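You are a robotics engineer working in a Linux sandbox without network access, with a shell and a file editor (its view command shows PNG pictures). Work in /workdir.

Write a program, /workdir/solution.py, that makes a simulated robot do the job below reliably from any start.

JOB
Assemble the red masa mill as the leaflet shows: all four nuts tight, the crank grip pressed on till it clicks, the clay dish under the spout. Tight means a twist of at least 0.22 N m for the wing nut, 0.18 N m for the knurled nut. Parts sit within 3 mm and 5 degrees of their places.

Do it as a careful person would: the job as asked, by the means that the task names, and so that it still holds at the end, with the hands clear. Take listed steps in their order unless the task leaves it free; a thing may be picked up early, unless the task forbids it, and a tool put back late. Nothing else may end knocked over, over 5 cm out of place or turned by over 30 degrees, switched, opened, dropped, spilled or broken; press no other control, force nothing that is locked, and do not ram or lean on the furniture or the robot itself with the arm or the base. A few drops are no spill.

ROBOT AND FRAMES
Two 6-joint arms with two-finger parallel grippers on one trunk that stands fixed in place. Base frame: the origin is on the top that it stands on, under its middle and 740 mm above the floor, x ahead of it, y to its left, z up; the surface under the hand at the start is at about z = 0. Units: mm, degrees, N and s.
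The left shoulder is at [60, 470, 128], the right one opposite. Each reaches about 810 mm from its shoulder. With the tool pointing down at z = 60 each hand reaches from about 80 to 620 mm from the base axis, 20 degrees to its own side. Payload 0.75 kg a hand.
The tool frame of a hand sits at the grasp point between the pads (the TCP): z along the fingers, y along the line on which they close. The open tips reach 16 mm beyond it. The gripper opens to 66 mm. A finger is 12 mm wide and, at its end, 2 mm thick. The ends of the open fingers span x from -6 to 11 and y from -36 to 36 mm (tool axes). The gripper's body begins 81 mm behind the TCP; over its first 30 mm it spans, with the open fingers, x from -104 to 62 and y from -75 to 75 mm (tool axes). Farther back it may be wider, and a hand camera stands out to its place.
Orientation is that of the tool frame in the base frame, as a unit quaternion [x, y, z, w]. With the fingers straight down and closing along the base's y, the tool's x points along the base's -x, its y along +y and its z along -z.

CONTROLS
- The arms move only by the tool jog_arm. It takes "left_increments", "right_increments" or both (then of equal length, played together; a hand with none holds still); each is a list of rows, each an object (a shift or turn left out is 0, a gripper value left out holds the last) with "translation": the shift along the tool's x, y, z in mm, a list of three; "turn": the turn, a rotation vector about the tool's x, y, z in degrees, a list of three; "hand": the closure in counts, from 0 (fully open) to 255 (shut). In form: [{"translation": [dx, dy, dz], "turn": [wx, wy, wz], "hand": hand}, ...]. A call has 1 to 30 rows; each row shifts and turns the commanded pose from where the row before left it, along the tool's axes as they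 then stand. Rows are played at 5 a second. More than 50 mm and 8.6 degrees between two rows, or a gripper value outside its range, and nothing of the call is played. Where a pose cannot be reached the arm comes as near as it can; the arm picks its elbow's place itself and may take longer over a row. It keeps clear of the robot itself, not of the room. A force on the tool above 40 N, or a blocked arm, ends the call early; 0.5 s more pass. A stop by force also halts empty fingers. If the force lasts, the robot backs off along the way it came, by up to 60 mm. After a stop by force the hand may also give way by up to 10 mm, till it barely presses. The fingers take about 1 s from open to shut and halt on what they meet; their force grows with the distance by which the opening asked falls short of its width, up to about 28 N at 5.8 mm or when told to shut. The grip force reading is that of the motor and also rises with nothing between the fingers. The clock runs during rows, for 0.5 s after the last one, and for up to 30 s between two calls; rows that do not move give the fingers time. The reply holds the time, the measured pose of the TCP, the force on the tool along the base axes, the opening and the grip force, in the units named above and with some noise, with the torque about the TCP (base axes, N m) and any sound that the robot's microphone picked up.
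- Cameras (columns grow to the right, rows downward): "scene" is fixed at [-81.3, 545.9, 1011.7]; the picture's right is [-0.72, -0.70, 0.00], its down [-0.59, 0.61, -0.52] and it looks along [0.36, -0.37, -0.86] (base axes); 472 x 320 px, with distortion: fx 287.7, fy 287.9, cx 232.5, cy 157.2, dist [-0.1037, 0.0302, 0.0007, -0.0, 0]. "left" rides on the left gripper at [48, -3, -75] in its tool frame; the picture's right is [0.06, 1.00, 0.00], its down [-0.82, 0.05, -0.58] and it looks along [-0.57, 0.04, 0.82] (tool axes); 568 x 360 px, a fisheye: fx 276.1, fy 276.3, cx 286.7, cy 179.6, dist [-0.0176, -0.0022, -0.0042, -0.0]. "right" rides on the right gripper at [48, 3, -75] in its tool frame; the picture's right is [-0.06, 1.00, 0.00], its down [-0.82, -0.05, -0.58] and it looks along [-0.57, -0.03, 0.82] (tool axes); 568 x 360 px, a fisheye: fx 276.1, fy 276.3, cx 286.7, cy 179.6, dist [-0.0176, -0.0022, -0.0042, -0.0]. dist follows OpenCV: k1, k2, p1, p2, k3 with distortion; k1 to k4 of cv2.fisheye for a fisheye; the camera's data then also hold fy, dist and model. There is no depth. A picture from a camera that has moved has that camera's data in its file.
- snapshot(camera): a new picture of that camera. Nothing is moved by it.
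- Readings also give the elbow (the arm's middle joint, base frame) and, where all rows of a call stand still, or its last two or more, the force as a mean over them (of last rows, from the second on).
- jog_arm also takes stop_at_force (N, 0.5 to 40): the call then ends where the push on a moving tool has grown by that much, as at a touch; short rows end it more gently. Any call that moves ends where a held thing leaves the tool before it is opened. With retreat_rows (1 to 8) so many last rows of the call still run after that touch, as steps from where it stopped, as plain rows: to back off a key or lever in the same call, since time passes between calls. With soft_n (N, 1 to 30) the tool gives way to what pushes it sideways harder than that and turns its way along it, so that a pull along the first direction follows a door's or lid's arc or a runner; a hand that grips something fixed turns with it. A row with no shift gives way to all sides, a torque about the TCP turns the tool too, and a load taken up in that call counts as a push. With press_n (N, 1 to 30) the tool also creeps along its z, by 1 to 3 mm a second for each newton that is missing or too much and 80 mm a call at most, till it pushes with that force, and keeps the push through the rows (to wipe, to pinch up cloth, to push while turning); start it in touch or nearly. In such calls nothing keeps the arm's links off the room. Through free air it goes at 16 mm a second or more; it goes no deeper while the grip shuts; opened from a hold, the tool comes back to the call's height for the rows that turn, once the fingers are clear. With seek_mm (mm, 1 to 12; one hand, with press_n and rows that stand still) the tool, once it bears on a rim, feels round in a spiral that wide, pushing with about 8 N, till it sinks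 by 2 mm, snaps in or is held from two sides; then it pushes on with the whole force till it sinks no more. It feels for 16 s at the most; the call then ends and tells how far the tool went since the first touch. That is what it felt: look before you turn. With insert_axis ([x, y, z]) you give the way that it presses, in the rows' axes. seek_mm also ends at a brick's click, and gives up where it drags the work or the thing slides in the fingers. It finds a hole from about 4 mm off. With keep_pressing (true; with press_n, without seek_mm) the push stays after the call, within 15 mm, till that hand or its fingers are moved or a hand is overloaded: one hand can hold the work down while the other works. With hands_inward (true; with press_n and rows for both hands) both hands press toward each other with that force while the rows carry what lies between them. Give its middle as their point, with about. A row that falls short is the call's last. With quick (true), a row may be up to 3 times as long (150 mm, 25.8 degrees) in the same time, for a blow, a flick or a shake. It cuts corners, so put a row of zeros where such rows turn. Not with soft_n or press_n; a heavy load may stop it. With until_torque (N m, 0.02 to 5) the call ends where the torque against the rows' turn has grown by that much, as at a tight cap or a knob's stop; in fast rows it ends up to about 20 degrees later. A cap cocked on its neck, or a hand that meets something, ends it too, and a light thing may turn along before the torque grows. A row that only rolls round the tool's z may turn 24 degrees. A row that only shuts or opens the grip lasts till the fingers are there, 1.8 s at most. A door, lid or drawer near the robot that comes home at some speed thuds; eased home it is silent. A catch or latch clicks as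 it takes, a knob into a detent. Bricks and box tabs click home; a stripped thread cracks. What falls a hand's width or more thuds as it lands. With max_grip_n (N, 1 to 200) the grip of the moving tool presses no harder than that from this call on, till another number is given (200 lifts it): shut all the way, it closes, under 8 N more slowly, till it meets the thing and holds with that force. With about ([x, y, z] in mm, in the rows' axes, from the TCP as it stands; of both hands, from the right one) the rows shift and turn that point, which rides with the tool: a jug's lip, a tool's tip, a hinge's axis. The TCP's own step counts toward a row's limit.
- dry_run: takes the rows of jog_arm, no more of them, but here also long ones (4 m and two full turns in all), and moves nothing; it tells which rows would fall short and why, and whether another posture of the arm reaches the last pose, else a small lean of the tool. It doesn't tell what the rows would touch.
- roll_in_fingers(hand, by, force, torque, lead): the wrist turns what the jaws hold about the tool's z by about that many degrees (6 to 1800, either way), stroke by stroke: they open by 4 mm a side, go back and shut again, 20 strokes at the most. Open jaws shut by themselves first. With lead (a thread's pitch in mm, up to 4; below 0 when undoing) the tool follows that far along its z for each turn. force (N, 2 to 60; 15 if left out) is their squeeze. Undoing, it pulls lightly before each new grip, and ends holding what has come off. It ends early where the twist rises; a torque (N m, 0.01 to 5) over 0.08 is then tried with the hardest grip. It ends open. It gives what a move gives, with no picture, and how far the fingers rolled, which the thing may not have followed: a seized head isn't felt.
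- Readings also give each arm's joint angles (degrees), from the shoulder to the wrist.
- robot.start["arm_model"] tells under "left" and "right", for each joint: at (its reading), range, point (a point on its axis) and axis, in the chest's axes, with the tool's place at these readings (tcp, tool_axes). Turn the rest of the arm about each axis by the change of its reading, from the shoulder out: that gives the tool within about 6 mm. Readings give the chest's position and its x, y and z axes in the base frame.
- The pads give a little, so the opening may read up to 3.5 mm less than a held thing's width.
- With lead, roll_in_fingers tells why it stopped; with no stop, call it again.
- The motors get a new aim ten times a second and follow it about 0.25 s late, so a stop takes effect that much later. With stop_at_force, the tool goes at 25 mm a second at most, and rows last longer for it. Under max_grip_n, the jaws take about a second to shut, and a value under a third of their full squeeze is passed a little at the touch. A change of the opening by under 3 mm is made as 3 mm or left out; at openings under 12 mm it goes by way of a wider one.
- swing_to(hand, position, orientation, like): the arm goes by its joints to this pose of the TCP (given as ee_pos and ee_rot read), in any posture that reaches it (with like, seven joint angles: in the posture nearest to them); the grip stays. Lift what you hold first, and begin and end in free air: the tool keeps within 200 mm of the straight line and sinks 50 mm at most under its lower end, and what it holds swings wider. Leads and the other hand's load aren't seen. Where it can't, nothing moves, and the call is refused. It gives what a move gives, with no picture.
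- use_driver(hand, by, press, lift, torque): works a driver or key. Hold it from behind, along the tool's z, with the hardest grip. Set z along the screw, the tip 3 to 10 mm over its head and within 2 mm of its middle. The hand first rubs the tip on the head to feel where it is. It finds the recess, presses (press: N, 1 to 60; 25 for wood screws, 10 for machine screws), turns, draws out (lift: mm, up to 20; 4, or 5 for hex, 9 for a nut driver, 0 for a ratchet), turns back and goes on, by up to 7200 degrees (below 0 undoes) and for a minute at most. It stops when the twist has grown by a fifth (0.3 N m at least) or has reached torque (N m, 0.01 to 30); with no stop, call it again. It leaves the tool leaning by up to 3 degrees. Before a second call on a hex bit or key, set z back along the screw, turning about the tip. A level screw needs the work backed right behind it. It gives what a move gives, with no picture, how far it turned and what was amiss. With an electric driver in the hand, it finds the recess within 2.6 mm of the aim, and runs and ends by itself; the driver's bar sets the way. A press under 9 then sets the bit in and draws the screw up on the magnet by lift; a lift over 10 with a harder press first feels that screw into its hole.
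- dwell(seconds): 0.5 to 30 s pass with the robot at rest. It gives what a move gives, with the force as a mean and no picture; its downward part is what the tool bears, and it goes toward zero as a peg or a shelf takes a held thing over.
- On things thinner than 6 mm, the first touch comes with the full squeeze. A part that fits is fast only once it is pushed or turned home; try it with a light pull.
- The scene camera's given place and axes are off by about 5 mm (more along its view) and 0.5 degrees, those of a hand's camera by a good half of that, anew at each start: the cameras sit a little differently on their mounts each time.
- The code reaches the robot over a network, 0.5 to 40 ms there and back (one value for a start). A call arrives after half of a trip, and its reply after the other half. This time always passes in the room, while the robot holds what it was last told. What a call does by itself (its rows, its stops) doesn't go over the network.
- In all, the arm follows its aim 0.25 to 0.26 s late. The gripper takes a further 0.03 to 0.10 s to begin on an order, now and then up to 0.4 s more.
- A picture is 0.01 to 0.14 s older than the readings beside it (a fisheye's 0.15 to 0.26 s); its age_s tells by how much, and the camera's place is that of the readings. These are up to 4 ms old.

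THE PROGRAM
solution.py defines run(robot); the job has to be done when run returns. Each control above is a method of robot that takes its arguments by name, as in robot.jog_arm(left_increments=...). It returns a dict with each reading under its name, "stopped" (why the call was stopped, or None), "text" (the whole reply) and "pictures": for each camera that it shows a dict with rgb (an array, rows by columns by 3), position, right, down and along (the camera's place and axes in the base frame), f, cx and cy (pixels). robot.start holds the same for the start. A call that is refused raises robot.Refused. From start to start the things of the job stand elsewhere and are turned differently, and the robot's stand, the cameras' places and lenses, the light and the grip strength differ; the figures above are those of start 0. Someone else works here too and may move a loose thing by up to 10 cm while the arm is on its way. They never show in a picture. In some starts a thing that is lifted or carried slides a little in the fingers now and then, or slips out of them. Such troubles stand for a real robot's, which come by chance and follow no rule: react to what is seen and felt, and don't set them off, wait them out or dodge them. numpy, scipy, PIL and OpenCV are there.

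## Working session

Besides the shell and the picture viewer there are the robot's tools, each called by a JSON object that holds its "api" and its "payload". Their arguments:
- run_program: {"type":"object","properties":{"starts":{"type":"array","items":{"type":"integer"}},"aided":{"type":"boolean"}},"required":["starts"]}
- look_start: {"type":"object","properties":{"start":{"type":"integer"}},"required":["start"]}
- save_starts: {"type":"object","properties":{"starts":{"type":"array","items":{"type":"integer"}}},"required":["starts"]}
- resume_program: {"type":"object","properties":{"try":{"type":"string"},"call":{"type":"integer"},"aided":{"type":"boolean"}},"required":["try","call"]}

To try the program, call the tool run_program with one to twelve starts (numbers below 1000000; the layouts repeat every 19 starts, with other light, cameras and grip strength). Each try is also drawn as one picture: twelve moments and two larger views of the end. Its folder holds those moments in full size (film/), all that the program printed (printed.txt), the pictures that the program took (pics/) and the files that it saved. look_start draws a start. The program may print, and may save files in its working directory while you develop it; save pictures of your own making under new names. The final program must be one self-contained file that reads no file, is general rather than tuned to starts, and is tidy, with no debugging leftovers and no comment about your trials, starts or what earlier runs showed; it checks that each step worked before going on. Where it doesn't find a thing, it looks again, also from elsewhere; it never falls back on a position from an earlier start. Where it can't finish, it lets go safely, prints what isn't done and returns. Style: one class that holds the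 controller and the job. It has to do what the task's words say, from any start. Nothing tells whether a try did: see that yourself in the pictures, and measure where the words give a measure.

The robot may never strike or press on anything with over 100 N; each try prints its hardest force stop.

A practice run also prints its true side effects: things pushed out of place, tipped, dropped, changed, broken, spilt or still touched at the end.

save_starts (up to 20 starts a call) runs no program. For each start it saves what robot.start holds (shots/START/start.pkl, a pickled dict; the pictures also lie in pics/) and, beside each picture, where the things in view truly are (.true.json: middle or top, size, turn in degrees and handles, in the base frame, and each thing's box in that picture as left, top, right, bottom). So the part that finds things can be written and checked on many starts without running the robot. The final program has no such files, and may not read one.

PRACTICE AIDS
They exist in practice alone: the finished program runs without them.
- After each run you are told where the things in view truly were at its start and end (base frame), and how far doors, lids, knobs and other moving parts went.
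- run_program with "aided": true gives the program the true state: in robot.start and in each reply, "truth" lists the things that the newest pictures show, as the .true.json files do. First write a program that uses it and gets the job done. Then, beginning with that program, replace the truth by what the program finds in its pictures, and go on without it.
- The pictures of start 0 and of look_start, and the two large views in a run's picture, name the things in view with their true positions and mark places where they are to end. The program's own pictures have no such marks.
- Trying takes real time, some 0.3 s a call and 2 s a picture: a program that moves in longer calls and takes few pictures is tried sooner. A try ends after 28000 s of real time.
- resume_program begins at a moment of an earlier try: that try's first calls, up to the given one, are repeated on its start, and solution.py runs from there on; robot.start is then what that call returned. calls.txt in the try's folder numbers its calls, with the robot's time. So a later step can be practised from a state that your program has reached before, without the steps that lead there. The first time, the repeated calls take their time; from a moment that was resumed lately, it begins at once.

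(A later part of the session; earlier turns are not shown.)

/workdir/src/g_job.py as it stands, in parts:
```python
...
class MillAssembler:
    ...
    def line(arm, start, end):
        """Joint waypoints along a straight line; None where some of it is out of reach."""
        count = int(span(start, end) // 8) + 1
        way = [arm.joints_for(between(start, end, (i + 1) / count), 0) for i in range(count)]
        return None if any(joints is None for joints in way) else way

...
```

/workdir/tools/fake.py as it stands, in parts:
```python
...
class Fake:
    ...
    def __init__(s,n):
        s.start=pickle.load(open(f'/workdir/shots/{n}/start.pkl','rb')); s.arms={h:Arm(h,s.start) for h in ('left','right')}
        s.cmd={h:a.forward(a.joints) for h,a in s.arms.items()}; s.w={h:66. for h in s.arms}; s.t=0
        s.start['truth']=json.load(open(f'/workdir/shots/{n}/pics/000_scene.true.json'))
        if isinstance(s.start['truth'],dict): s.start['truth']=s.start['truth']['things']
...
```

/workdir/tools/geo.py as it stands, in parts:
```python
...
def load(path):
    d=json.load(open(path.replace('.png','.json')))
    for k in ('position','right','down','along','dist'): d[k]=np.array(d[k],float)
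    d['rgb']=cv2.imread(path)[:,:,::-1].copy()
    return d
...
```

View /workdir/v/a.png

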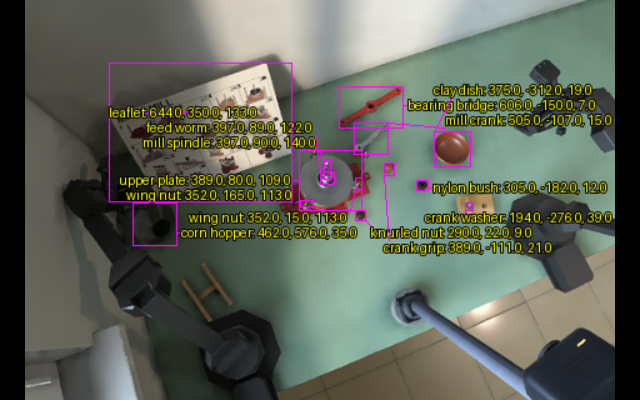

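```bash
cd /workdir; cat tools/geo.py | head -36; cat > /tmp/a.py <<'E'
import cv2,json,numpy as np,sys
ims=[]
for n in (0,1,5,12):
    f=f'/workdir/shots/{n}/pics/000_scene'; c=json.load(open(f+'.json')); im=cv2.imread(f+'.png')
    R=np.array([c['right'],c['down'],c['along']]); K=np.array([[c['f'],0,c['cx']],[0,c['fy'],c['cy']],[0,0,1]])
    xs=np.arange(900,-300,-3.); ys=np.arange(950,-750,-3.); X,Y=np.meshgrid(xs,ys,indexing='ij')
    P=(np.dstack([X,Y,0*X]).reshape(-1,3)-c['position'])@R.T
    uv=cv2.projectPoints(P,np.zeros(3),np.zeros(3),K,np.array(c['dist']))[0].reshape(*X.shape,2).astype(np.float32)
    o=cv2.remap(im,uv,None,cv2.INTER_CUBIC)
    for y in range(-700,1000,100): cv2.line(o,(int((950-y)/3),0),(int((950-y)/3),8),(0,255,255)); cv2.putText(o,str(y),(int((950-y)/3)-12,20),0,0.33,(0,255,255))
    for x in range(-200,900,100): cv2.line(o,(0,int((900-x)/3)),(8,int((900-x)/3)),(0,255,255)); cv2.putText(o,str(x),(10,int((900-x)/3)+4),0,0.33,(0,255,255))
    ims.append(o); print(n,c['position'])
cv2.imwrite('/workdir/v/a.png',np.vstack([np.hstack(ims[:2]),np.hstack(ims[2:])]))
E
python3 /tmp/a.py
```

```text
import numpy as np, cv2, json
from scipy.spatial.transform import Rotation as Rot
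def load(path):
    d=json.load(open(path.replace('.png','.json')))
    for k in ('position','right','down','along','dist'): d[k]=np.array(d[k],float)
    d['rgb']=cv2.imread(path)[:,:,::-1].copy()
    return d
def project(c,P):
    P=np.atleast_2d(np.array(P,float))-c['position']
    x,y,z=P@c['right'],P@c['down'],P@c['along']
    k=c['dist']
    if c['model']=='fisheye':
        r=np.hypot(x,y)+1e-12; t=np.arctan2(r,z); td=t*(1+k[0]*t**2+k[1]*t**4+k[2]*t**6+k[3]*t**8)
        return np.c_[c['cx']+c['f']*td*x/r, c['cy']+c['fy']*td*y/r]
    a,b=x/z,y/z; r2=a*a+b*b; g=1+k[0]*r2+k[1]*r2**2+k[4]*r2**3
    return np.c_[c['cx']+c['f']*(a*g+2*k[2]*a*b+k[3]*(r2+2*a*a)), c['cy']+c['fy']*(b*g+k[2]*(r2+2*b*b)+2*k[3]*a*b)]
def rays(c,uv):
    uv=np.atleast_2d(np.array(uv,float)); a=(uv[:,0]-c['cx'])/c['f']; b=(uv[:,1]-c['cy'])/c['fy']; k=c['dist']
    if c['model']=='fisheye':
        td=np.hypot(a,b)+1e-12; t=td.copy()
        for _ in range(12): t=td/(1+k[0]*t**2+k[1]*t**4+k[2]*t**6+k[3]*t**8)
        d=np.c_[np.sin(t)*a/td,np.sin(t)*b/td,np.cos(t)]
    else:
        x,y=a.copy(),b.copy()
        for _ in range(20):
            r2=x*x+y*y; g=1+k[0]*r2+k[1]*r2**2+k[4]*r2**3
            x=(a-2*k[2]*x*y-k[3]*(r2+2*x*x))/g; y=(b-k[2]*(r2+2*y*y)-2*k[3]*x*y)/g
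        d=np.c_[x,y,np.ones_like(x)]; d/=np.linalg.norm(d,axis=1)[:,None]
    return d@np.array([c['right'],c['down'],c['along']])
def hit(c,uv,z):
    d=rays(c,uv); return c['position']+d*((z-c['position'][2])/d[:,2])[:,None]
def tri(obs):
    A=np.zeros((3,3)); b=np.zeros(3)
    for c,uv in obs:
        d=rays(c,uv)[0]; M=np.eye(3)-np.outer(d,d); A+=M; b+=M@c['position']
    return np.linalg.solve(A,b)
0 [-81.3, 545.9, 1011.7]
1 [46.3, 246.3, 1166.0]
5 [-89.1, 9.8, 651.8]
12 [-97.3, 328.7, 1481.6]
```

View /workdir/v/a.png

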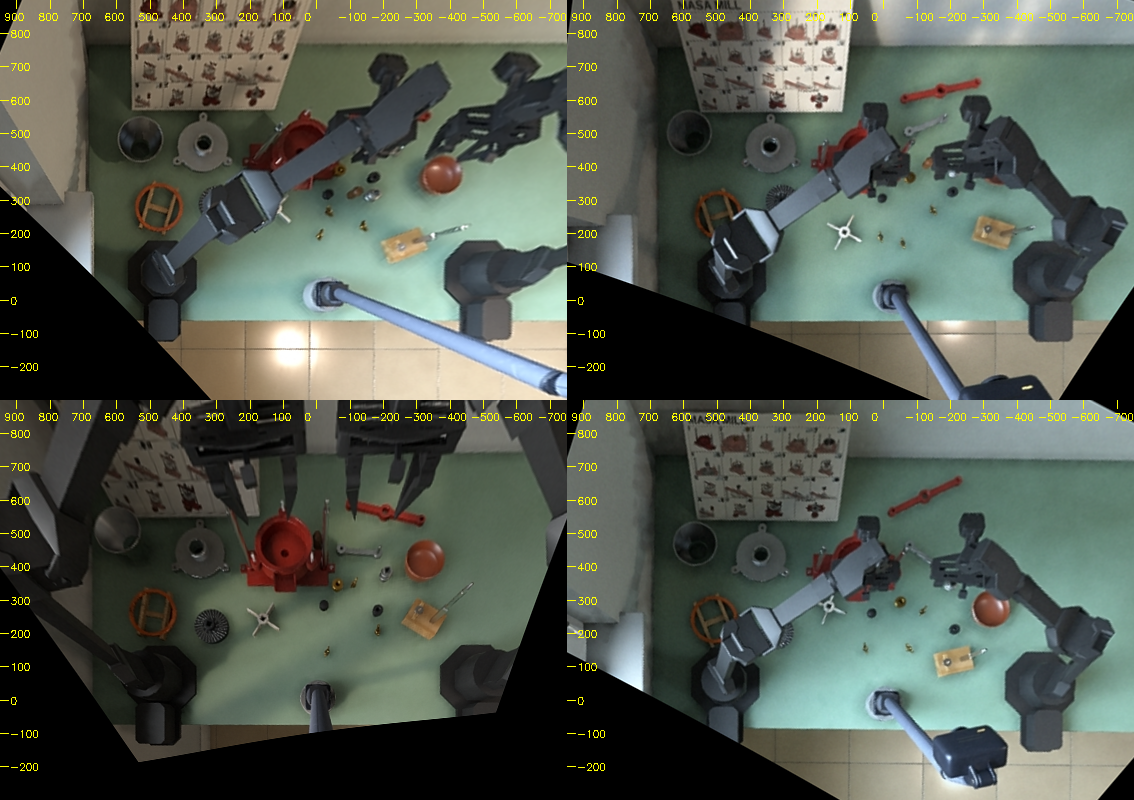

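```bash
cd /workdir; wc -l src/*.py tools/*.py
```

```text
   115 src/a_math.py
   111 src/b_shape.py
   232 src/c_view.py
   178 src/d_arm.py
   207 src/e_parts.py
    82 src/f_plan.py
  1039 src/g_job.py
    39 tools/an6.py
    61 tools/an6b.py
     5 tools/an6c.py
    13 tools/an6d.py
    14 tools/an6e.py
    10 tools/an7.py
    75 tools/base.py
    19 tools/cal6.py
    60 tools/cal6b.py
    10 tools/ck.py
    13 tools/crop.py
    29 tools/dev.py
   111 tools/devjob.py
    83 tools/eng.py
    86 tools/exp.py
     8 tools/f1.py
    41 tools/f2.py
    30 tools/f3.py
    22 tools/f4.py
    26 tools/f5.py
    10 tools/f5sum.py
    12 tools/f6.py
    28 tools/fake.py
     6 tools/fit2.py
    49 tools/fit_finger.py
    31 tools/fit_mill.py
   102 tools/fit_parts.py
    36 tools/geo.py
    28 tools/init_mill.py
    23 tools/j1.py
    14 tools/j2.py
    18 tools/k1.py
    15 tools/m1.py
    13 tools/mont.py
     6 tools/mv.py
    17 tools/p1.py
    12 tools/p1sum.py
    22 tools/p2.py
    30 tools/sag.py
     6 tools/up.py
    10 tools/w1.py
    16 tools/w2.py
  3223 total
```

```bash
cd /workdir; cat src/a_math.py src/b_shape.py
```

```text
import collections
import dataclasses
import functools
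import itertools

import cv2
import numpy as np
from scipy.spatial import ConvexHull, cKDTree
from scipy.spatial.transform import Rotation

# ----------------------------------------------------------------------------------------------
# Poses: 4 x 4 matrices in millimetres. A twist is a shift (mm) and a rotation vector (rad).
# ----------------------------------------------------------------------------------------------

UP = np.array([0.0, 0.0, 1.0])
DEG = np.pi / 180


def rotation(vector):
    return cv2.Rodrigues(np.asarray(vector, float))[0]


def rotation_vector(matrix):
    return Rotation.from_matrix(matrix[:3, :3]).as_rotvec()


def pose(position=(0, 0, 0), axes=None):
    out = np.eye(4)
    out[:3, 3] = position
    if axes is not None:
        out[:3, :3] = axes
    return out


def upright(x, y, z=0.0, yaw=0.0):
    return pose((x, y, z), rotation(UP * yaw * DEG))


def inverse(p):
    return pose(-p[:3, :3].T @ p[:3, 3], p[:3, :3].T)


def carry(p, points):
    return np.asarray(points, float) @ p[:3, :3].T + p[:3, 3]


def shifted(p, shift):
    return pose(p[:3, 3] + shift, p[:3, :3])


def raised(p, height):
    return shifted(p, UP * height)


def spun(p, angle):
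    """The pose turned about its own z axis."""
    return p @ upright(0, 0, 0, angle)


def from_twist(twist):
    return pose(twist[:3], rotation(twist[3:]))


def to_twist(p):
    return np.r_[p[:3, 3], rotation_vector(p)]


def adjoint(p):
    """Takes a twist from the frame p to its parent."""
    out = np.zeros((6, 6))
    out[:3, :3] = out[3:, 3:] = p[:3, :3]
    out[:3, 3:] = np.cross(p[:3, 3], p[:3, :3].T).T
    return out


def spread(*sigmas):
    """Covariance of a twist from three spreads in mm and three in degrees."""
    return np.diag(np.r_[sigmas[:3], np.multiply(sigmas[3:], DEG)] ** 2)


def unit(vectors):
    vectors = np.asarray(vectors, float)
    return vectors / (np.linalg.norm(vectors, axis=-1, keepdims=True) + 1e-12)


def wrap(angle, period=360.0):
    return (angle + period / 2) % period - period / 2


def yaw_of(p):
    return np.degrees(np.arctan2(p[1, 0] - p[0, 1], p[0, 0] + p[1, 1]))


def tilt_of(p):
    return np.degrees(np.arccos(np.clip(p[2, 2], -1, 1)))


def heading(vector):
    return np.degrees(np.arctan2(vector[1], vector[0]))


def direction(angle):
    return np.array([np.cos(angle * DEG), np.sin(angle * DEG), 0.0])


def tool_axes(azimuth, lean):
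    """Axes of a tool that leans from straight down so that its tips point towards the azimuth."""
    return rotation(UP * azimuth * DEG) @ rotation((0, -lean * DEG, 0)) @ np.diag([-1.0, 1.0, -1.0])


def between(a, b, share):
    turn = rotation_vector(inverse(a) @ b)
    return pose(a[:3, 3] + share * (b[:3, 3] - a[:3, 3]), a[:3, :3] @ rotation(share * turn))


# ----------------------------------------------------------------------------------------------
# Shapes: what a part looks like from a given eye, and what it hides.
# ----------------------------------------------------------------------------------------------

class Shape:
    """Turned surfaces about upright axes and convex solids, with the edges that show in a picture."""

    def __init__(self):
        self.cones, self.solids, self.rings, self.lines, self.flanks = [], [], [], [], []

    def turned(self, profile, at=(0, 0), rings=None, flanks=None):
        """A surface turned from (radius, height) corners; rings and flanks pick those that show."""
        for i, (a, b) in enumerate(zip(profile, profile[1:])):
            self.cones.append((*at, *a, *b))
            if a[1] != b[1] and (flanks is None or i in flanks):
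                self.flanks.append((*at, *a, *b))
        self.rings += [(*at, *c) for i, c in enumerate(profile) if c[0] > 0 and (rings is None or i in rings)]
        return self

    def solid(self, corners):
        hull = ConvexHull(corners)
        self.solids.append((np.unique(hull.equations.round(5), axis=0), hull.points[hull.simplices]))
        return self

    def box(self, low, high, frame=None, edges='xyz'):
        frame = np.eye(4) if frame is None else frame
        self.solid(carry(frame, list(itertools.product(*zip(low, high)))))
        for axis in ('xyz'.index(name) for name in edges):
            for corner in itertools.product(*zip(low, high)):
                if corner[axis] == low[axis]:
                    end = np.array(corner, float)
                    end[axis] = high[axis]
                    self.lines.append(carry(frame, [corner, end]))
        return self

    def path(self, *corners):
        self.lines += [np.array(pair, float) for pair in zip(corners, corners[1:])]
        return self

    def square(self, side, z):
        h = side / 2
        return self.path((h, h, z), (-h, h, z), (-h, -h, z), (h, -h, z), (h, h, z))

    def outline(self, eye, step):
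        """Points on the edges as seen from the eye, about a step apart, and their tangents."""
        points, tangents, lines = [], [], list(self.lines)
        for x, y, r, z in self.rings:
            count = max(12, int(2 * np.pi * r / step))
            a = np.arange(count) * 2 * np.pi / count
            points.append(np.c_[x + r * np.cos(a), y + r * np.sin(a), np.full(count, z)])
            tangents.append(np.c_[-np.sin(a), np.cos(a), np.zeros(count)])
        for x, y, r0, z0, r1, z1 in self.flanks:
            away = np.hypot(eye[0] - x, eye[1] - y)
            at_eye = r0 + (r1 - r0) * (eye[2] - z0) / (z1 - z0)
            if away > abs(at_eye):
                for side in (1, -1):
                    a = np.arctan2(eye[1] - y, eye[0] - x) + side * np.arccos(at_eye / away)
                    lines.append(np.array([(x + r * np.cos(a), y + r * np.sin(a), z) for r, z in ((r0, z0), (r1, z1))]))
        for a, b in lines:
            count = max(1, int(np.linalg.norm(b - a) / step))
            points.append(a + np.outer((np.arange(count) + 0.5) / count, b - a))
            tangents.append(np.tile(unit(b - a), (count, 1)))
        return np.vstack(points), np.vstack(tangents)

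    def depth(self, origins, ways, near=0.0):
        """How far each ray goes before it meets the shape (infinite where it passes by)."""
        origins, ways = np.broadcast_arrays(np.asarray(origins, np.float32), np.asarray(ways, np.float32))
        best = np.full(len(ways), np.inf, np.float32)
        with np.errstate(all='ignore'):
            for x, y, r0, z0, r1, z1 in self.cones:
                ox, oy, oz = origins[:, 0] - x, origins[:, 1] - y, origins[:, 2]
                dx, dy, dz = ways.T
                if z0 == z1:
                    t = (z0 - oz) / dz
                    r = np.hypot(ox + t * dx, oy + t * dy)
                    best = np.where((t > near) & (t < best) & (r >= min(r0, r1)) & (r <= max(r0, r1)), t, best)
                    continue
                slope = (r1 - r0) / (z1 - z0)
                r = r0 + slope * (oz - z0)
                a = dx * dx + dy * dy - (slope * dz) ** 2
                b = ox * dx + oy * dy - r * slope * dz
                root = np.sqrt(b * b - a * (ox * ox + oy * oy - r * r))
                for t in ((-b - root) / a, (-b + root) / a):
                    z = oz + t * dz
                    best = np.where((t > near) & (t < best) & (z >= min(z0, z1)) & (z <= max(z0, z1)), t, best)
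            for planes, _ in self.solids:
                facing = ways @ planes[:, :3].T + 1e-9
                t = -(origins @ planes[:, :3].T + planes[:, 3]) / facing
                enter, leave = np.where(facing < 0, t, near).max(1), np.where(facing > 0, t, np.inf).min(1)
                t = np.maximum(enter, near)
                best = np.where((leave > t) & (t < best), t, best)
        return best

    def hides(self, points, eye, near=1.0):
        ways = eye - points
        return self.depth(points, unit(ways), near) < np.linalg.norm(ways, axis=1)

    def cloud(self, step):
        """Points all over the surface, about a step apart."""
        patches = []
        for x, y, r0, z0, r1, z1 in self.cones:
            a, share = np.meshgrid(np.linspace(0, 2 * np.pi, int(12 * max(r0, r1) / step) + 6),
                                   np.linspace(0, 1, int(2 * np.hypot(r1 - r0, z1 - z0) / step) + 2))
            r = r0 + share * (r1 - r0)
            patches.append(np.dstack([x + r * np.cos(a), y + r * np.sin(a), z0 + share * (z1 - z0)]))
        for a, b, c in (triangle for _, triangles in self.solids for triangle in triangles):
            u, v = np.meshgrid(*(np.linspace(0, 1, int(2 * np.linalg.norm(side) / step) + 2) for side in (b - a, c - a)))
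            patches.append((a + u[..., None] * (b - a) + v[..., None] * (c - a))[u + v <= 1])
        corners = [triangles.reshape(-1, 3) for _, triangles in self.solids]
        points = np.vstack(corners + [patch.reshape(-1, 3) for patch in patches])
        return points[np.unique(np.floor(points / step).astype(int) @ (1 << 24, 1 << 12, 1), return_index=True)[1]]
```

```bash
cd /workdir; cat src/c_view.py src/d_arm.py
```

```text
# ----------------------------------------------------------------------------------------------
# Pictures: fitting a shape's edges to those in a hand camera's picture.
# ----------------------------------------------------------------------------------------------

class Fit:
    """A pose in the camera's frame, what the edges tell about a twist of it, and how well they match."""

    def __init__(self, place, information, pull, support, points):
        self.place, self.information, self.pull, self.support, self.points = place, information, pull, support, points

    def evidence(self, expected):
        """Information and pull on a twist of the expected pose, allowing for edges that are slightly off."""
        middle, size = self.points.mean(0), np.sqrt(self.points.var(0).sum())
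        sight = (inverse(self.place)[:3, 3] - middle) * 0.2 / size
        floor = spread(0.15, 0.15, 0.15, *[0.15 / size / DEG] * 3)
        floor[:3, :3] += np.outer(sight, sight)
        about = adjoint(pose(middle))
        soften = np.linalg.inv(np.eye(6) + self.information @ about @ floor @ about.T)
        return soften @ self.information, soften @ (self.information @ to_twist(inverse(expected) @ self.place) + self.pull)


def camera_pose(picture):
    axes = np.array([picture['right'], picture['down'], picture['along']]).T
    return pose(picture['position'], Rotation.from_matrix(axes).as_matrix())


def doubled_edges(dx, dy):
    """From the slopes of three colours: how clear the edge is at each pixel, as a vector at twice its angle."""
    xx, yy, xy = (cv2.transform(a * b, np.ones((1, 3))) for a, b in ((dx, dx), (dy, dy), (dx, dy)))
    return np.dstack([xx - yy, 2 * xy]) / (xx + yy + 0.05 ** 2)[..., None]


class View:
    """One fisheye picture with its edges, and the arm and joints that it was taken with."""

    def __init__(self, picture, arm, joints):
        self.arm, self.joints = arm, joints
        self.focus = np.array([picture['f'], picture['fy']])
        self.centre = np.array([picture['cx'], picture['cy']])
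        self.lens = np.array(picture['dist'], float)
        self.rgb = np.asarray(picture['rgb'])
        self.open = np.zeros(self.rgb.shape[:2], np.uint8)
        cv2.circle(self.open, tuple(int(c) for c in self.centre), 288, 1, -1)
        self.open[:2] = self.open[-2:] = self.open[:, :2] = self.open[:, -2:] = 0

    def image(self):
        return cv2.GaussianBlur(self.rgb.astype(np.float32), (0, 0), 0.7)

    @functools.lru_cache(maxsize=4)
    def slopes(self):
        """The change of each colour along rows and columns, as a share of the brightness there."""
        image = self.image()
        level = cv2.GaussianBlur(image.mean(2), (0, 0), 2)[..., None] + 20
        return [cv2.Scharr(image, -1, *way) / 32 / level for way in ((1, 0), (0, 1))]

    def eye(self):
        """The camera's pose in the base frame."""
        return self.arm.tool(self.joints) @ self.arm.mount

    def project(self, points):
        off = np.hypot(points[..., 0], points[..., 1]) + 1e-9
        t = np.arctan2(off, points[..., 2])
        bent = t * (1 + t * t * np.polyval(self.lens[::-1], np.minimum(t * t, 1.7)))
        return self.centre + self.focus * points[..., :2] * (bent / off)[..., None]

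    def rays(self, pixels):
        flat = (np.atleast_2d(pixels) - self.centre) / self.focus
        t = bent = np.linalg.norm(flat, axis=1) + 1e-9
        for _ in range(5):
            t = bent / (1 + t * t * np.polyval(self.lens[::-1], t * t))
        return np.c_[flat * (np.sin(t) / bent)[:, None], np.cos(t)]

    def spot(self, pixel, height):
        """The point at this height that a pixel shows."""
        eye = self.eye()
        ray = eye[:3, :3] @ self.rays(pixel)[0]
        return eye[:3, 3] + ray * (height - eye[2, 3]) / min(ray[2], -0.05)

    @staticmethod
    def at(image, pixels, mode=cv2.INTER_LINEAR):
        grid = np.asarray(pixels, np.float32)
        if grid.ndim == 3:
            return cv2.remap(image, grid, None, mode)
        if not len(grid):
            return np.zeros((0,) + image.shape[2:], image.dtype)
        return cv2.remap(image, grid[:, None], None, mode)[:, 0]

    def shows(self, points):
        return (self.at(self.open, self.project(points), cv2.INTER_NEAREST) > 0) & (points[..., 2] > 0)

    def cover(self, points):
        """Leaves out what lies behind a polygon of points in the camera's frame."""
        polygon = np.round(self.project(points)).astype(np.int32)
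        cv2.fillPoly(self.open, [polygon], 0)
        cv2.polylines(self.open, [polygon], True, 0, 4)

    def blot(self, points):
        """Leaves out what lies behind a dense cloud of points in the camera's frame."""
        columns, rows = np.round(self.project(points[self.shows(points)])).astype(int).T
        dots = np.zeros_like(self.open)
        dots[rows, columns] = 1
        self.open &= 1 - cv2.erode(cv2.dilate(dots, np.ones((9, 9))), np.ones((7, 7)))

    @functools.lru_cache(maxsize=4)
    def directions(self, blur):
        """Edge strength with its doubled angle as two channels, so that clutter averages out."""
        return cv2.GaussianBlur(doubled_edges(*self.slopes()) * self.open[..., None], (0, 0), blur)

    def visible(self, shape, place, others=()):
        """The points and tangents of a shape's edges that this picture would show."""
        eye = inverse(place)[:3, 3]
        points, tangents = shape.outline(eye, np.clip(np.linalg.norm(eye) / 110, 0.7, 4.0))
        seen = self.shows(carry(place, points))
        seen[seen] = ~shape.hides(points[seen], eye)
        for other, its_place in others:
            into = inverse(its_place)
            seen[seen] = ~other.hides(carry(into @ place, points[seen]), into[:3, 3])
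        return points[seen], tangents[seen]

    def normals(self, points, tangents):
        pixels = self.project(points)
        along = unit(self.project(points + 0.1 * tangents) - pixels)
        return pixels, np.stack([-along[..., 1], along[..., 0]], -1)

    def match(self, points, tangents, reach):
        """For each edge point: pixels to the picture's edge, a weight, and how a twist moves it."""
        pixels, normal = self.normals(points, tangents)
        steps = np.arange(-reach, reach + 0.01, 0.5)
        grid = pixels[:, None] + steps[None, :, None] * normal[:, None]
        x, y = (self.at(slope, grid, cv2.INTER_CUBIC) for slope in self.slopes())
        across = np.linalg.norm(x * normal[:, None, :1] + y * normal[:, None, 1:], axis=2)
        along = np.linalg.norm(x * normal[:, None, 1:] - y * normal[:, None, :1], axis=2)
        strength = np.maximum(across - along, 0) * self.at(self.open, grid, cv2.INTER_NEAREST)
        strength = (strength ** 2 / (strength ** 2 + 0.04 ** 2))[:, 1:-1]
        strength *= (across[:, 1:-1] >= across[:, :-2]) & (across[:, 1:-1] > across[:, 2:])
        best, each = (strength * np.exp(-2 * (steps[1:-1] / reach) ** 2)).argmax(1), np.arange(len(points))
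        before, top, after = (across[each, best + i] for i in range(3))
        weight = strength[each, best]
        gap = (steps[best + 1] + 0.25 * (before - after) / np.minimum(before - 2 * top + after, -1e-9)) * (weight > 0)
        moves = ((self.project(points[:, None] + 0.05 * np.eye(3)) - pixels[:, None]) * normal[:, None]).sum(2) / 0.05
        return gap, weight, np.c_[moves, np.cross(points, moves)]

    def refine(self, points, tangents, place, expected, doubt, reaches):
        """Draws the edges onto the picture's, held back by the expected place and the doubt about it.

        The shape may be a little wider or taller than its model, so its size in the picture counts for less."""
        hold = np.linalg.inv(doubt)
        for reach in reaches:
            gap, weight, moves = self.match(carry(place, points), tangents @ place[:3, :3].T, reach)
            moves = moves @ adjoint(place)
            trust = weight / (1 + (4 * gap / reach) ** 2) ** 2
            information, pull = moves.T @ (moves * trust[:, None]), moves.T @ (trust * gap)
            step = np.linalg.solve(information + hold, pull - hold @ to_twist(inverse(expected) @ place))
            place = place @ from_twist(step)
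        gap = gap - moves @ step
        outward = np.clip((points - points.mean(0)) / (points.std(0) + 0.5), -1.5, 1.5) * moves[:, :3]
        moves = np.c_[moves, outward[:, :2].sum(1), outward[:, 2]]
        trust = trust / (1 + len(points) / 200)
        information, pull = moves.T @ (moves * trust[:, None]), moves.T @ (trust * gap)
        swelling = information[:6, 6:] @ np.linalg.inv(information[6:, 6:] + np.diag((0.15 + points.std(0)[1:] / 200) ** -2))
        return Fit(place, information[:6, :6] - swelling @ information[6:, :6], pull[:6] - swelling @ pull[6:],
                   np.mean(weight * np.exp(-0.5 * (gap / 0.7) ** 2)), points)

    def guesses(self, points, tangents, expected, doubt, keep):
        """The likeliest of many places drawn within the doubt, and how many pixels they may be off."""
        thin = slice(None, None, max(1, len(points) // 150))
        points, tangents, root = points[thin], tangents[thin], np.linalg.cholesky(doubt)
        pixels, normal = self.normals(carry(expected, points), tangents @ expected[:3, :3].T)
        moves = np.array([self.project(carry(expected @ from_twist(0.01 * twist), points)) - pixels for twist in root.T]) / 0.01
        scatter = np.sqrt((moves ** 2).sum((0, 2)).mean())
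        if scatter < 1.5:
            return [], 4
        draws = np.random.default_rng(0).normal(0, 1.3, (int(np.clip(40 * scatter ** 2, 300, 8000)), 6))
        blur = 1.0 if scatter < 8 else 2.0
        field = self.at(self.directions(blur), pixels + np.tensordot(draws, moves, 1))
        doubled = np.c_[normal[:, 0] ** 2 - normal[:, 1] ** 2, 2 * normal[:, 0] * normal[:, 1]]
        score = (field * doubled).sum(2).mean(1) - 0.002 * (draws ** 2).sum(1)
        return [expected @ from_twist(root @ draws[i]) for i in np.argsort(-score)[:keep]], 4 + 2 * blur

    def fit(self, shape, expected, doubt, others=(), keep=4):
        """Finds a shape near its expected place in the camera's frame; None if too little of it shows."""
        points, tangents = self.visible(shape, expected, others)
        if len(points) < 12:
            return None
        doubt = doubt + spread(0.2, 0.2, 0.2, 0.1, 0.1, 0.1)
        starts, reach = self.guesses(points, tangents, expected, doubt, keep)
        best = max((self.refine(points, tangents, start, expected, doubt, (reach, reach, 4, 4, 3))
                    for start in [expected] + starts), key=lambda fit: fit.support)
        points, tangents = self.visible(shape, best.place, others)
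        return self.refine(points, tangents, best.place, expected, doubt, (3, 3, 2.5)) if len(points) >= 12 else None


class Belief:
    """A Kalman filter over attributes of the arms and things: poses, or the six offsets of an arm."""

    def __init__(self, unknowns):
        self.slots = {unknown: slice(6 * i, 6 * i + 6) for i, unknown in enumerate(unknowns)}
        self.covariance = np.zeros((6 * len(unknowns),) * 2)

    def reset(self, unknown, doubt):
        slot = self.slots[unknown]
        self.covariance[slot] = self.covariance[:, slot] = 0
        self.covariance[slot, slot] = doubt

    def loosen(self, unknown, doubt):
        self.covariance[self.slots[unknown], self.slots[unknown]] += doubt

    def dependence(self, terms):
        matrix = np.zeros((6, len(self.covariance)))
        for unknown, block in terms:
            matrix[:, self.slots[unknown]] += block
        return matrix

    def doubt(self, dependence):
        return dependence @ self.covariance @ dependence.T

    def surprise(self, dependence, information, pull):
        """By how many standard deviations this evidence would move what it is about."""
        doubt = self.doubt(dependence)
        weights = np.linalg.solve(np.eye(6) + information @ doubt, pull)
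        return np.sqrt(max(weights @ doubt @ weights, 0))

    def update(self, dependence, information, pull):
        gain = self.covariance @ dependence.T @ np.linalg.inv(np.eye(6) + information @ self.doubt(dependence))
        steps, covariance = gain @ pull, self.covariance - gain @ information @ dependence @ self.covariance
        self.covariance = (covariance + covariance.T) / 2
        for (owner, name), slot in self.slots.items():
            if steps[slot].any():
                value = getattr(owner, name)
                setattr(owner, name, value + steps[slot] if value.ndim == 1 else value @ from_twist(steps[slot]))


# ----------------------------------------------------------------------------------------------
# One arm: its joints, its errors, its hand and the room that it takes.
# ----------------------------------------------------------------------------------------------

JOINTS = [0, 1, 3, 4, 5, 6]
SAG = np.array([0, 2.8, 1.3, 3.0, 1.8, 0])                     # degrees by which a joint sags for each metre of lever
PLAY = np.array([0.12, 0.32, 0.42, 0.08, 0.2, 0.13])           # degrees by which friction holds an unloaded joint back
STIFFNESS = np.array([2.9, 3.6, 6.0, 1.5, 2.5, 0.28])          # N m for each degree that a joint lags
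OPEN = 66.0
PINCH = pose((4.3, 0, 12))                                     # where the fingertips hold, in the tool frame
TIP = np.array([0.0, 0.0, 12.0])                               # the same place on the wrist's axis


def angle_about(axis, a, b):
    return np.degrees(np.arctan2(axis @ np.cross(a, b), a @ b - (a @ axis) * (b @ axis)))


def finger_edges(width):
    """The edges of the two fingers that stand out in the hand's own picture."""
    shape = Shape()
    for side in (1, -1):
        inner, outer = (np.array(corners) * (1, side, 1) + (0, side * width / 2, 0) for corners in (
            [(8.3, 0, 16), (-0.7, -0.1, 16), (-23.2, 6.25, -45.8)], [(9.4, 2.5, 14.9), (17.5, 20.3, -25.8)]))
        shape.path(*inner).path(*outer)
    return shape


def finger_covers(width):
    """For each finger, a polygon that hides what the finger hides from the hand's own camera."""
    corners = np.array([(9.2, 0, 16), (-0.7, 0, 16), (-27, 7.3, -56), (10, 5, -80), (25, 90, -85), (31, 90, -42),
                        (22, 27, -34), (17.5, 20.3, -25.8), (9.2, 2, 16), (9.2, 0, 16)])
    polygon = np.vstack([np.linspace(a, b, 6) for a, b in zip(corners, corners[1:])])
    return [polygon * (1, side, 1) + (0, side * width / 2, 0) for side in (1, -1)]


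def loft(*sections):
    """Corners of rectangles (z, least x, most x, least y, most y)."""
    return np.array([(x, y, z) for z, *span in sections for x in span[:2] for y in span[2:]], float)


FINGER = loft((16, -0.7, 9.3, 0, 2), (-26, -16, 21, 4.2, 19), (-50, -25, 28, 6.5, 27), (-81, -20, 20, 9, 27))
PALM = [loft((-81, -18, 20, -75, 75), (-104, -22, 22, -75, 75)),
        loft((-104, -28, 26, -34, 34), (-235, -32, 32, -34, 34)),
        loft((-78, 36, 60, -12, 12), (-104, 20, 62, -14, 14)),
        loft((-96, -105, -103, -23, 23), (-120, -113, -25, -23, 23), (-145, -70, -25, -23, 23))]


@functools.lru_cache(maxsize=None)
def hand_shape(width):
    shape = Shape()
    for corners in [FINGER * (1, side, 1) + (0, side * width / 2, 0) for side in (1, -1)] + PALM:
        shape.solid(corners)
    return shape


@functools.lru_cache(maxsize=None)
def hand_cloud(width, step):
    points = hand_shape(width).cloud(step)
    return np.vstack([points[points[:, 2] > -83], hand_shape(width).cloud(2 * step)])


class Arm:
    """Kinematics from the robot's arm model, with the joint and camera errors found so far."""

    def __init__(self, side, start):
        model, chest = start['arm_model'][side], np.round(start['chest position'])
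        self.side = side
        self.zero = np.array(model['at'])[JOINTS]
        self.limits = np.array(model['range'])[JOINTS]
        self.limits[[0, 2], 1] = 76, 150    # beyond these the robot refuses, to keep the arm off its own body
        self.points = np.array(model['point'])[JOINTS] + chest
        self.axes = unit(np.array(model['axis'])[JOINTS])
        along = self.axes[5] * np.sign(self.axes[5] @ model['tool_axes'][2])
        across = unit(np.cross(along, model['tool_axes'][0]))
        self.rest = pose(model['tcp'] + chest, np.transpose([np.cross(across, along), across, along]))
        self.shoulder = self.points[1]
        self.offsets, self.bias = np.zeros(6), np.eye(4)
        self.read(start)
        self.aim, self.sag, self.load = self.joints, np.zeros(6), None
        self.given_mount = inverse(self.rest) @ camera_pose(start['pictures'][side])
        self.mount = self.given_mount

    def read(self, reply):
        side = self.side
        self.reading = pose(reply[side + '_ee_pos'], Rotation.from_quat(reply[side + '_ee_rot']).as_matrix())
        self.joints = self.matched(np.array(reply[side + '_joint angles'])[JOINTS], 0.06, self.reading, 0.06)
        self.width = reply[side + '_width']

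    def matched(self, joints, joint_error, reading, turn_error):
        """The joints that agree best with both their own rough readings and that of the tool."""
        tool = self.forward(joints)
        moves = adjoint(inverse(tool)) @ self.twists(joints)
        weight = np.linalg.inv(spread(0.1, 0.1, 0.1, turn_error, turn_error, turn_error))
        return joints + np.linalg.solve(moves.T @ weight @ moves + np.eye(6) / joint_error ** 2,
                                        moves.T @ weight @ to_twist(inverse(tool) @ reading))

    def chain(self, joints):
        frames = [np.eye(4)]
        for point, axis, angle in zip(self.points, self.axes, (joints - self.zero) * DEG):
            turn = rotation(axis * angle)
            frames.append(frames[-1] @ pose(point - turn @ point, turn))
        return frames

    def forward(self, joints):
        return self.chain(joints)[-1] @ self.rest

    def twists(self, joints):
        """Columns: the twist of the tool in the base frame for a degree of each joint."""
        columns = []
        for frame, point, axis in zip(self.chain(joints), self.points, self.axes):
            axis = frame[:3, :3] @ axis
            columns.append(np.r_[np.cross(carry(frame, point), axis), axis] * DEG)
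        return np.transpose(columns)

    def solve(self, target):
        """The joints for a tool pose, with the elbow up; None where the wrist is out of reach."""
        axes, upper, fore = self.axes, self.points[2] - self.shoulder, self.points[4] - self.points[2]
        wrist = carry(target @ inverse(self.rest), self.points[4]) - self.shoulder
        bend = (wrist @ wrist - upper @ upper - fore @ fore) / (2 * np.linalg.norm(upper) * np.linalg.norm(fore))
        if abs(bend) >= 1:
            return None
        turns = np.zeros(6)
        turns[2] = np.degrees(np.arccos(bend)) - angle_about(axes[2], upper, fore)
        turns[0] = angle_about(axes[0], upper + fore, wrist)
        waist, elbow = rotation(axes[0] * turns[0] * DEG), rotation(axes[2] * turns[2] * DEG)
        turns[1] = angle_about(axes[1], upper + elbow @ fore, waist.T @ wrist)
        hand = (waist @ rotation(axes[1] * turns[1] * DEG) @ elbow).T @ target[:3, :3]
        pitch = np.degrees(np.arccos(np.clip(unit(fore) @ hand[:, 2], -1, 1)))
        turns[4] = pitch - angle_about(axes[4], fore, self.rest[:3, 2])
        pitched = rotation(axes[4] * turns[4] * DEG) @ self.rest[:3, :3]
        turns[3] = angle_about(axes[3], pitched[:, 2], hand[:, 2])
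        turns[5] = angle_about(axes[5], self.rest[:3, 0], self.rest[:3, :3] @ pitched.T
                               @ rotation(-axes[3] * turns[3] * DEG) @ hand[:, 0])
        return wrap(self.zero + turns)

    def tool(self, joints=None):
        """Where the tool truly is at these joint readings."""
        return self.forward((self.joints if joints is None else joints) + self.offsets) @ self.bias

    def joints_for(self, tool, margin=2.0):
        """The joint readings at which the tool is truly at this pose; None unless well within reach."""
        joints = self.solve(tool @ inverse(self.bias))
        if joints is None:
            return None
        joints = joints - self.offsets
        inside = (joints > self.limits[:, 0] + margin) & (joints < self.limits[:, 1] - margin)
        return joints if inside.all() and joints[2] > 18 + margin and joints[4] > 10 + margin else None

    def levers(self, joints, points):
        """Rows: how far a degree of each joint moves a point."""
        twists = self.twists(joints).T
        return twists[:, :3] + np.cross(twists[:, 3:], points)

    def lags(self, joints):
        """By how many degrees each joint sags, and by how many friction holds it back."""
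        tool = self.forward(joints)
        wrist = carry(tool @ inverse(self.rest), self.points[4])
        levers = self.levers(joints, [wrist] * 3 + [tool[:3, 3]] * 3)[:, 2] / DEG / 1000
        return SAG * levers + self.sag, PLAY + (0, 1.6, 0, 0, 0, 0) * abs(levers)

    def lead_for(self, force, point):
        """By how much the aims have to lead the joints to push with a force at a point."""
        return self.levers(self.joints, point) @ force / DEG / 1000 / STIFFNESS

    def links(self, joints):
        """Points along the middle of the forearm and the upper arm."""
        frames = self.chain(joints + self.offsets)
        elbow, wrist = carry(frames[2], self.points[2]), carry(frames[4], self.points[4])
        return np.vstack([np.linspace(wrist, elbow, 16), np.linspace(elbow, self.shoulder, 16)])

    def cloud(self, joints):
        """Points on and around the whole arm."""
        ball = unit(list(itertools.product((-1, 0, 1), repeat=3)))
        links = np.vstack([self.links(joints), np.linspace(self.shoulder, self.shoulder * (1, 1, 0), 6)])
        hand = carry(self.tool(joints), hand_cloud(round(self.width), 10))
        return np.vstack([(hand[:, None] + 14 * ball[::2]).reshape(-1, 3), (links[:, None] + 50 * ball).reshape(-1, 3)])
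```

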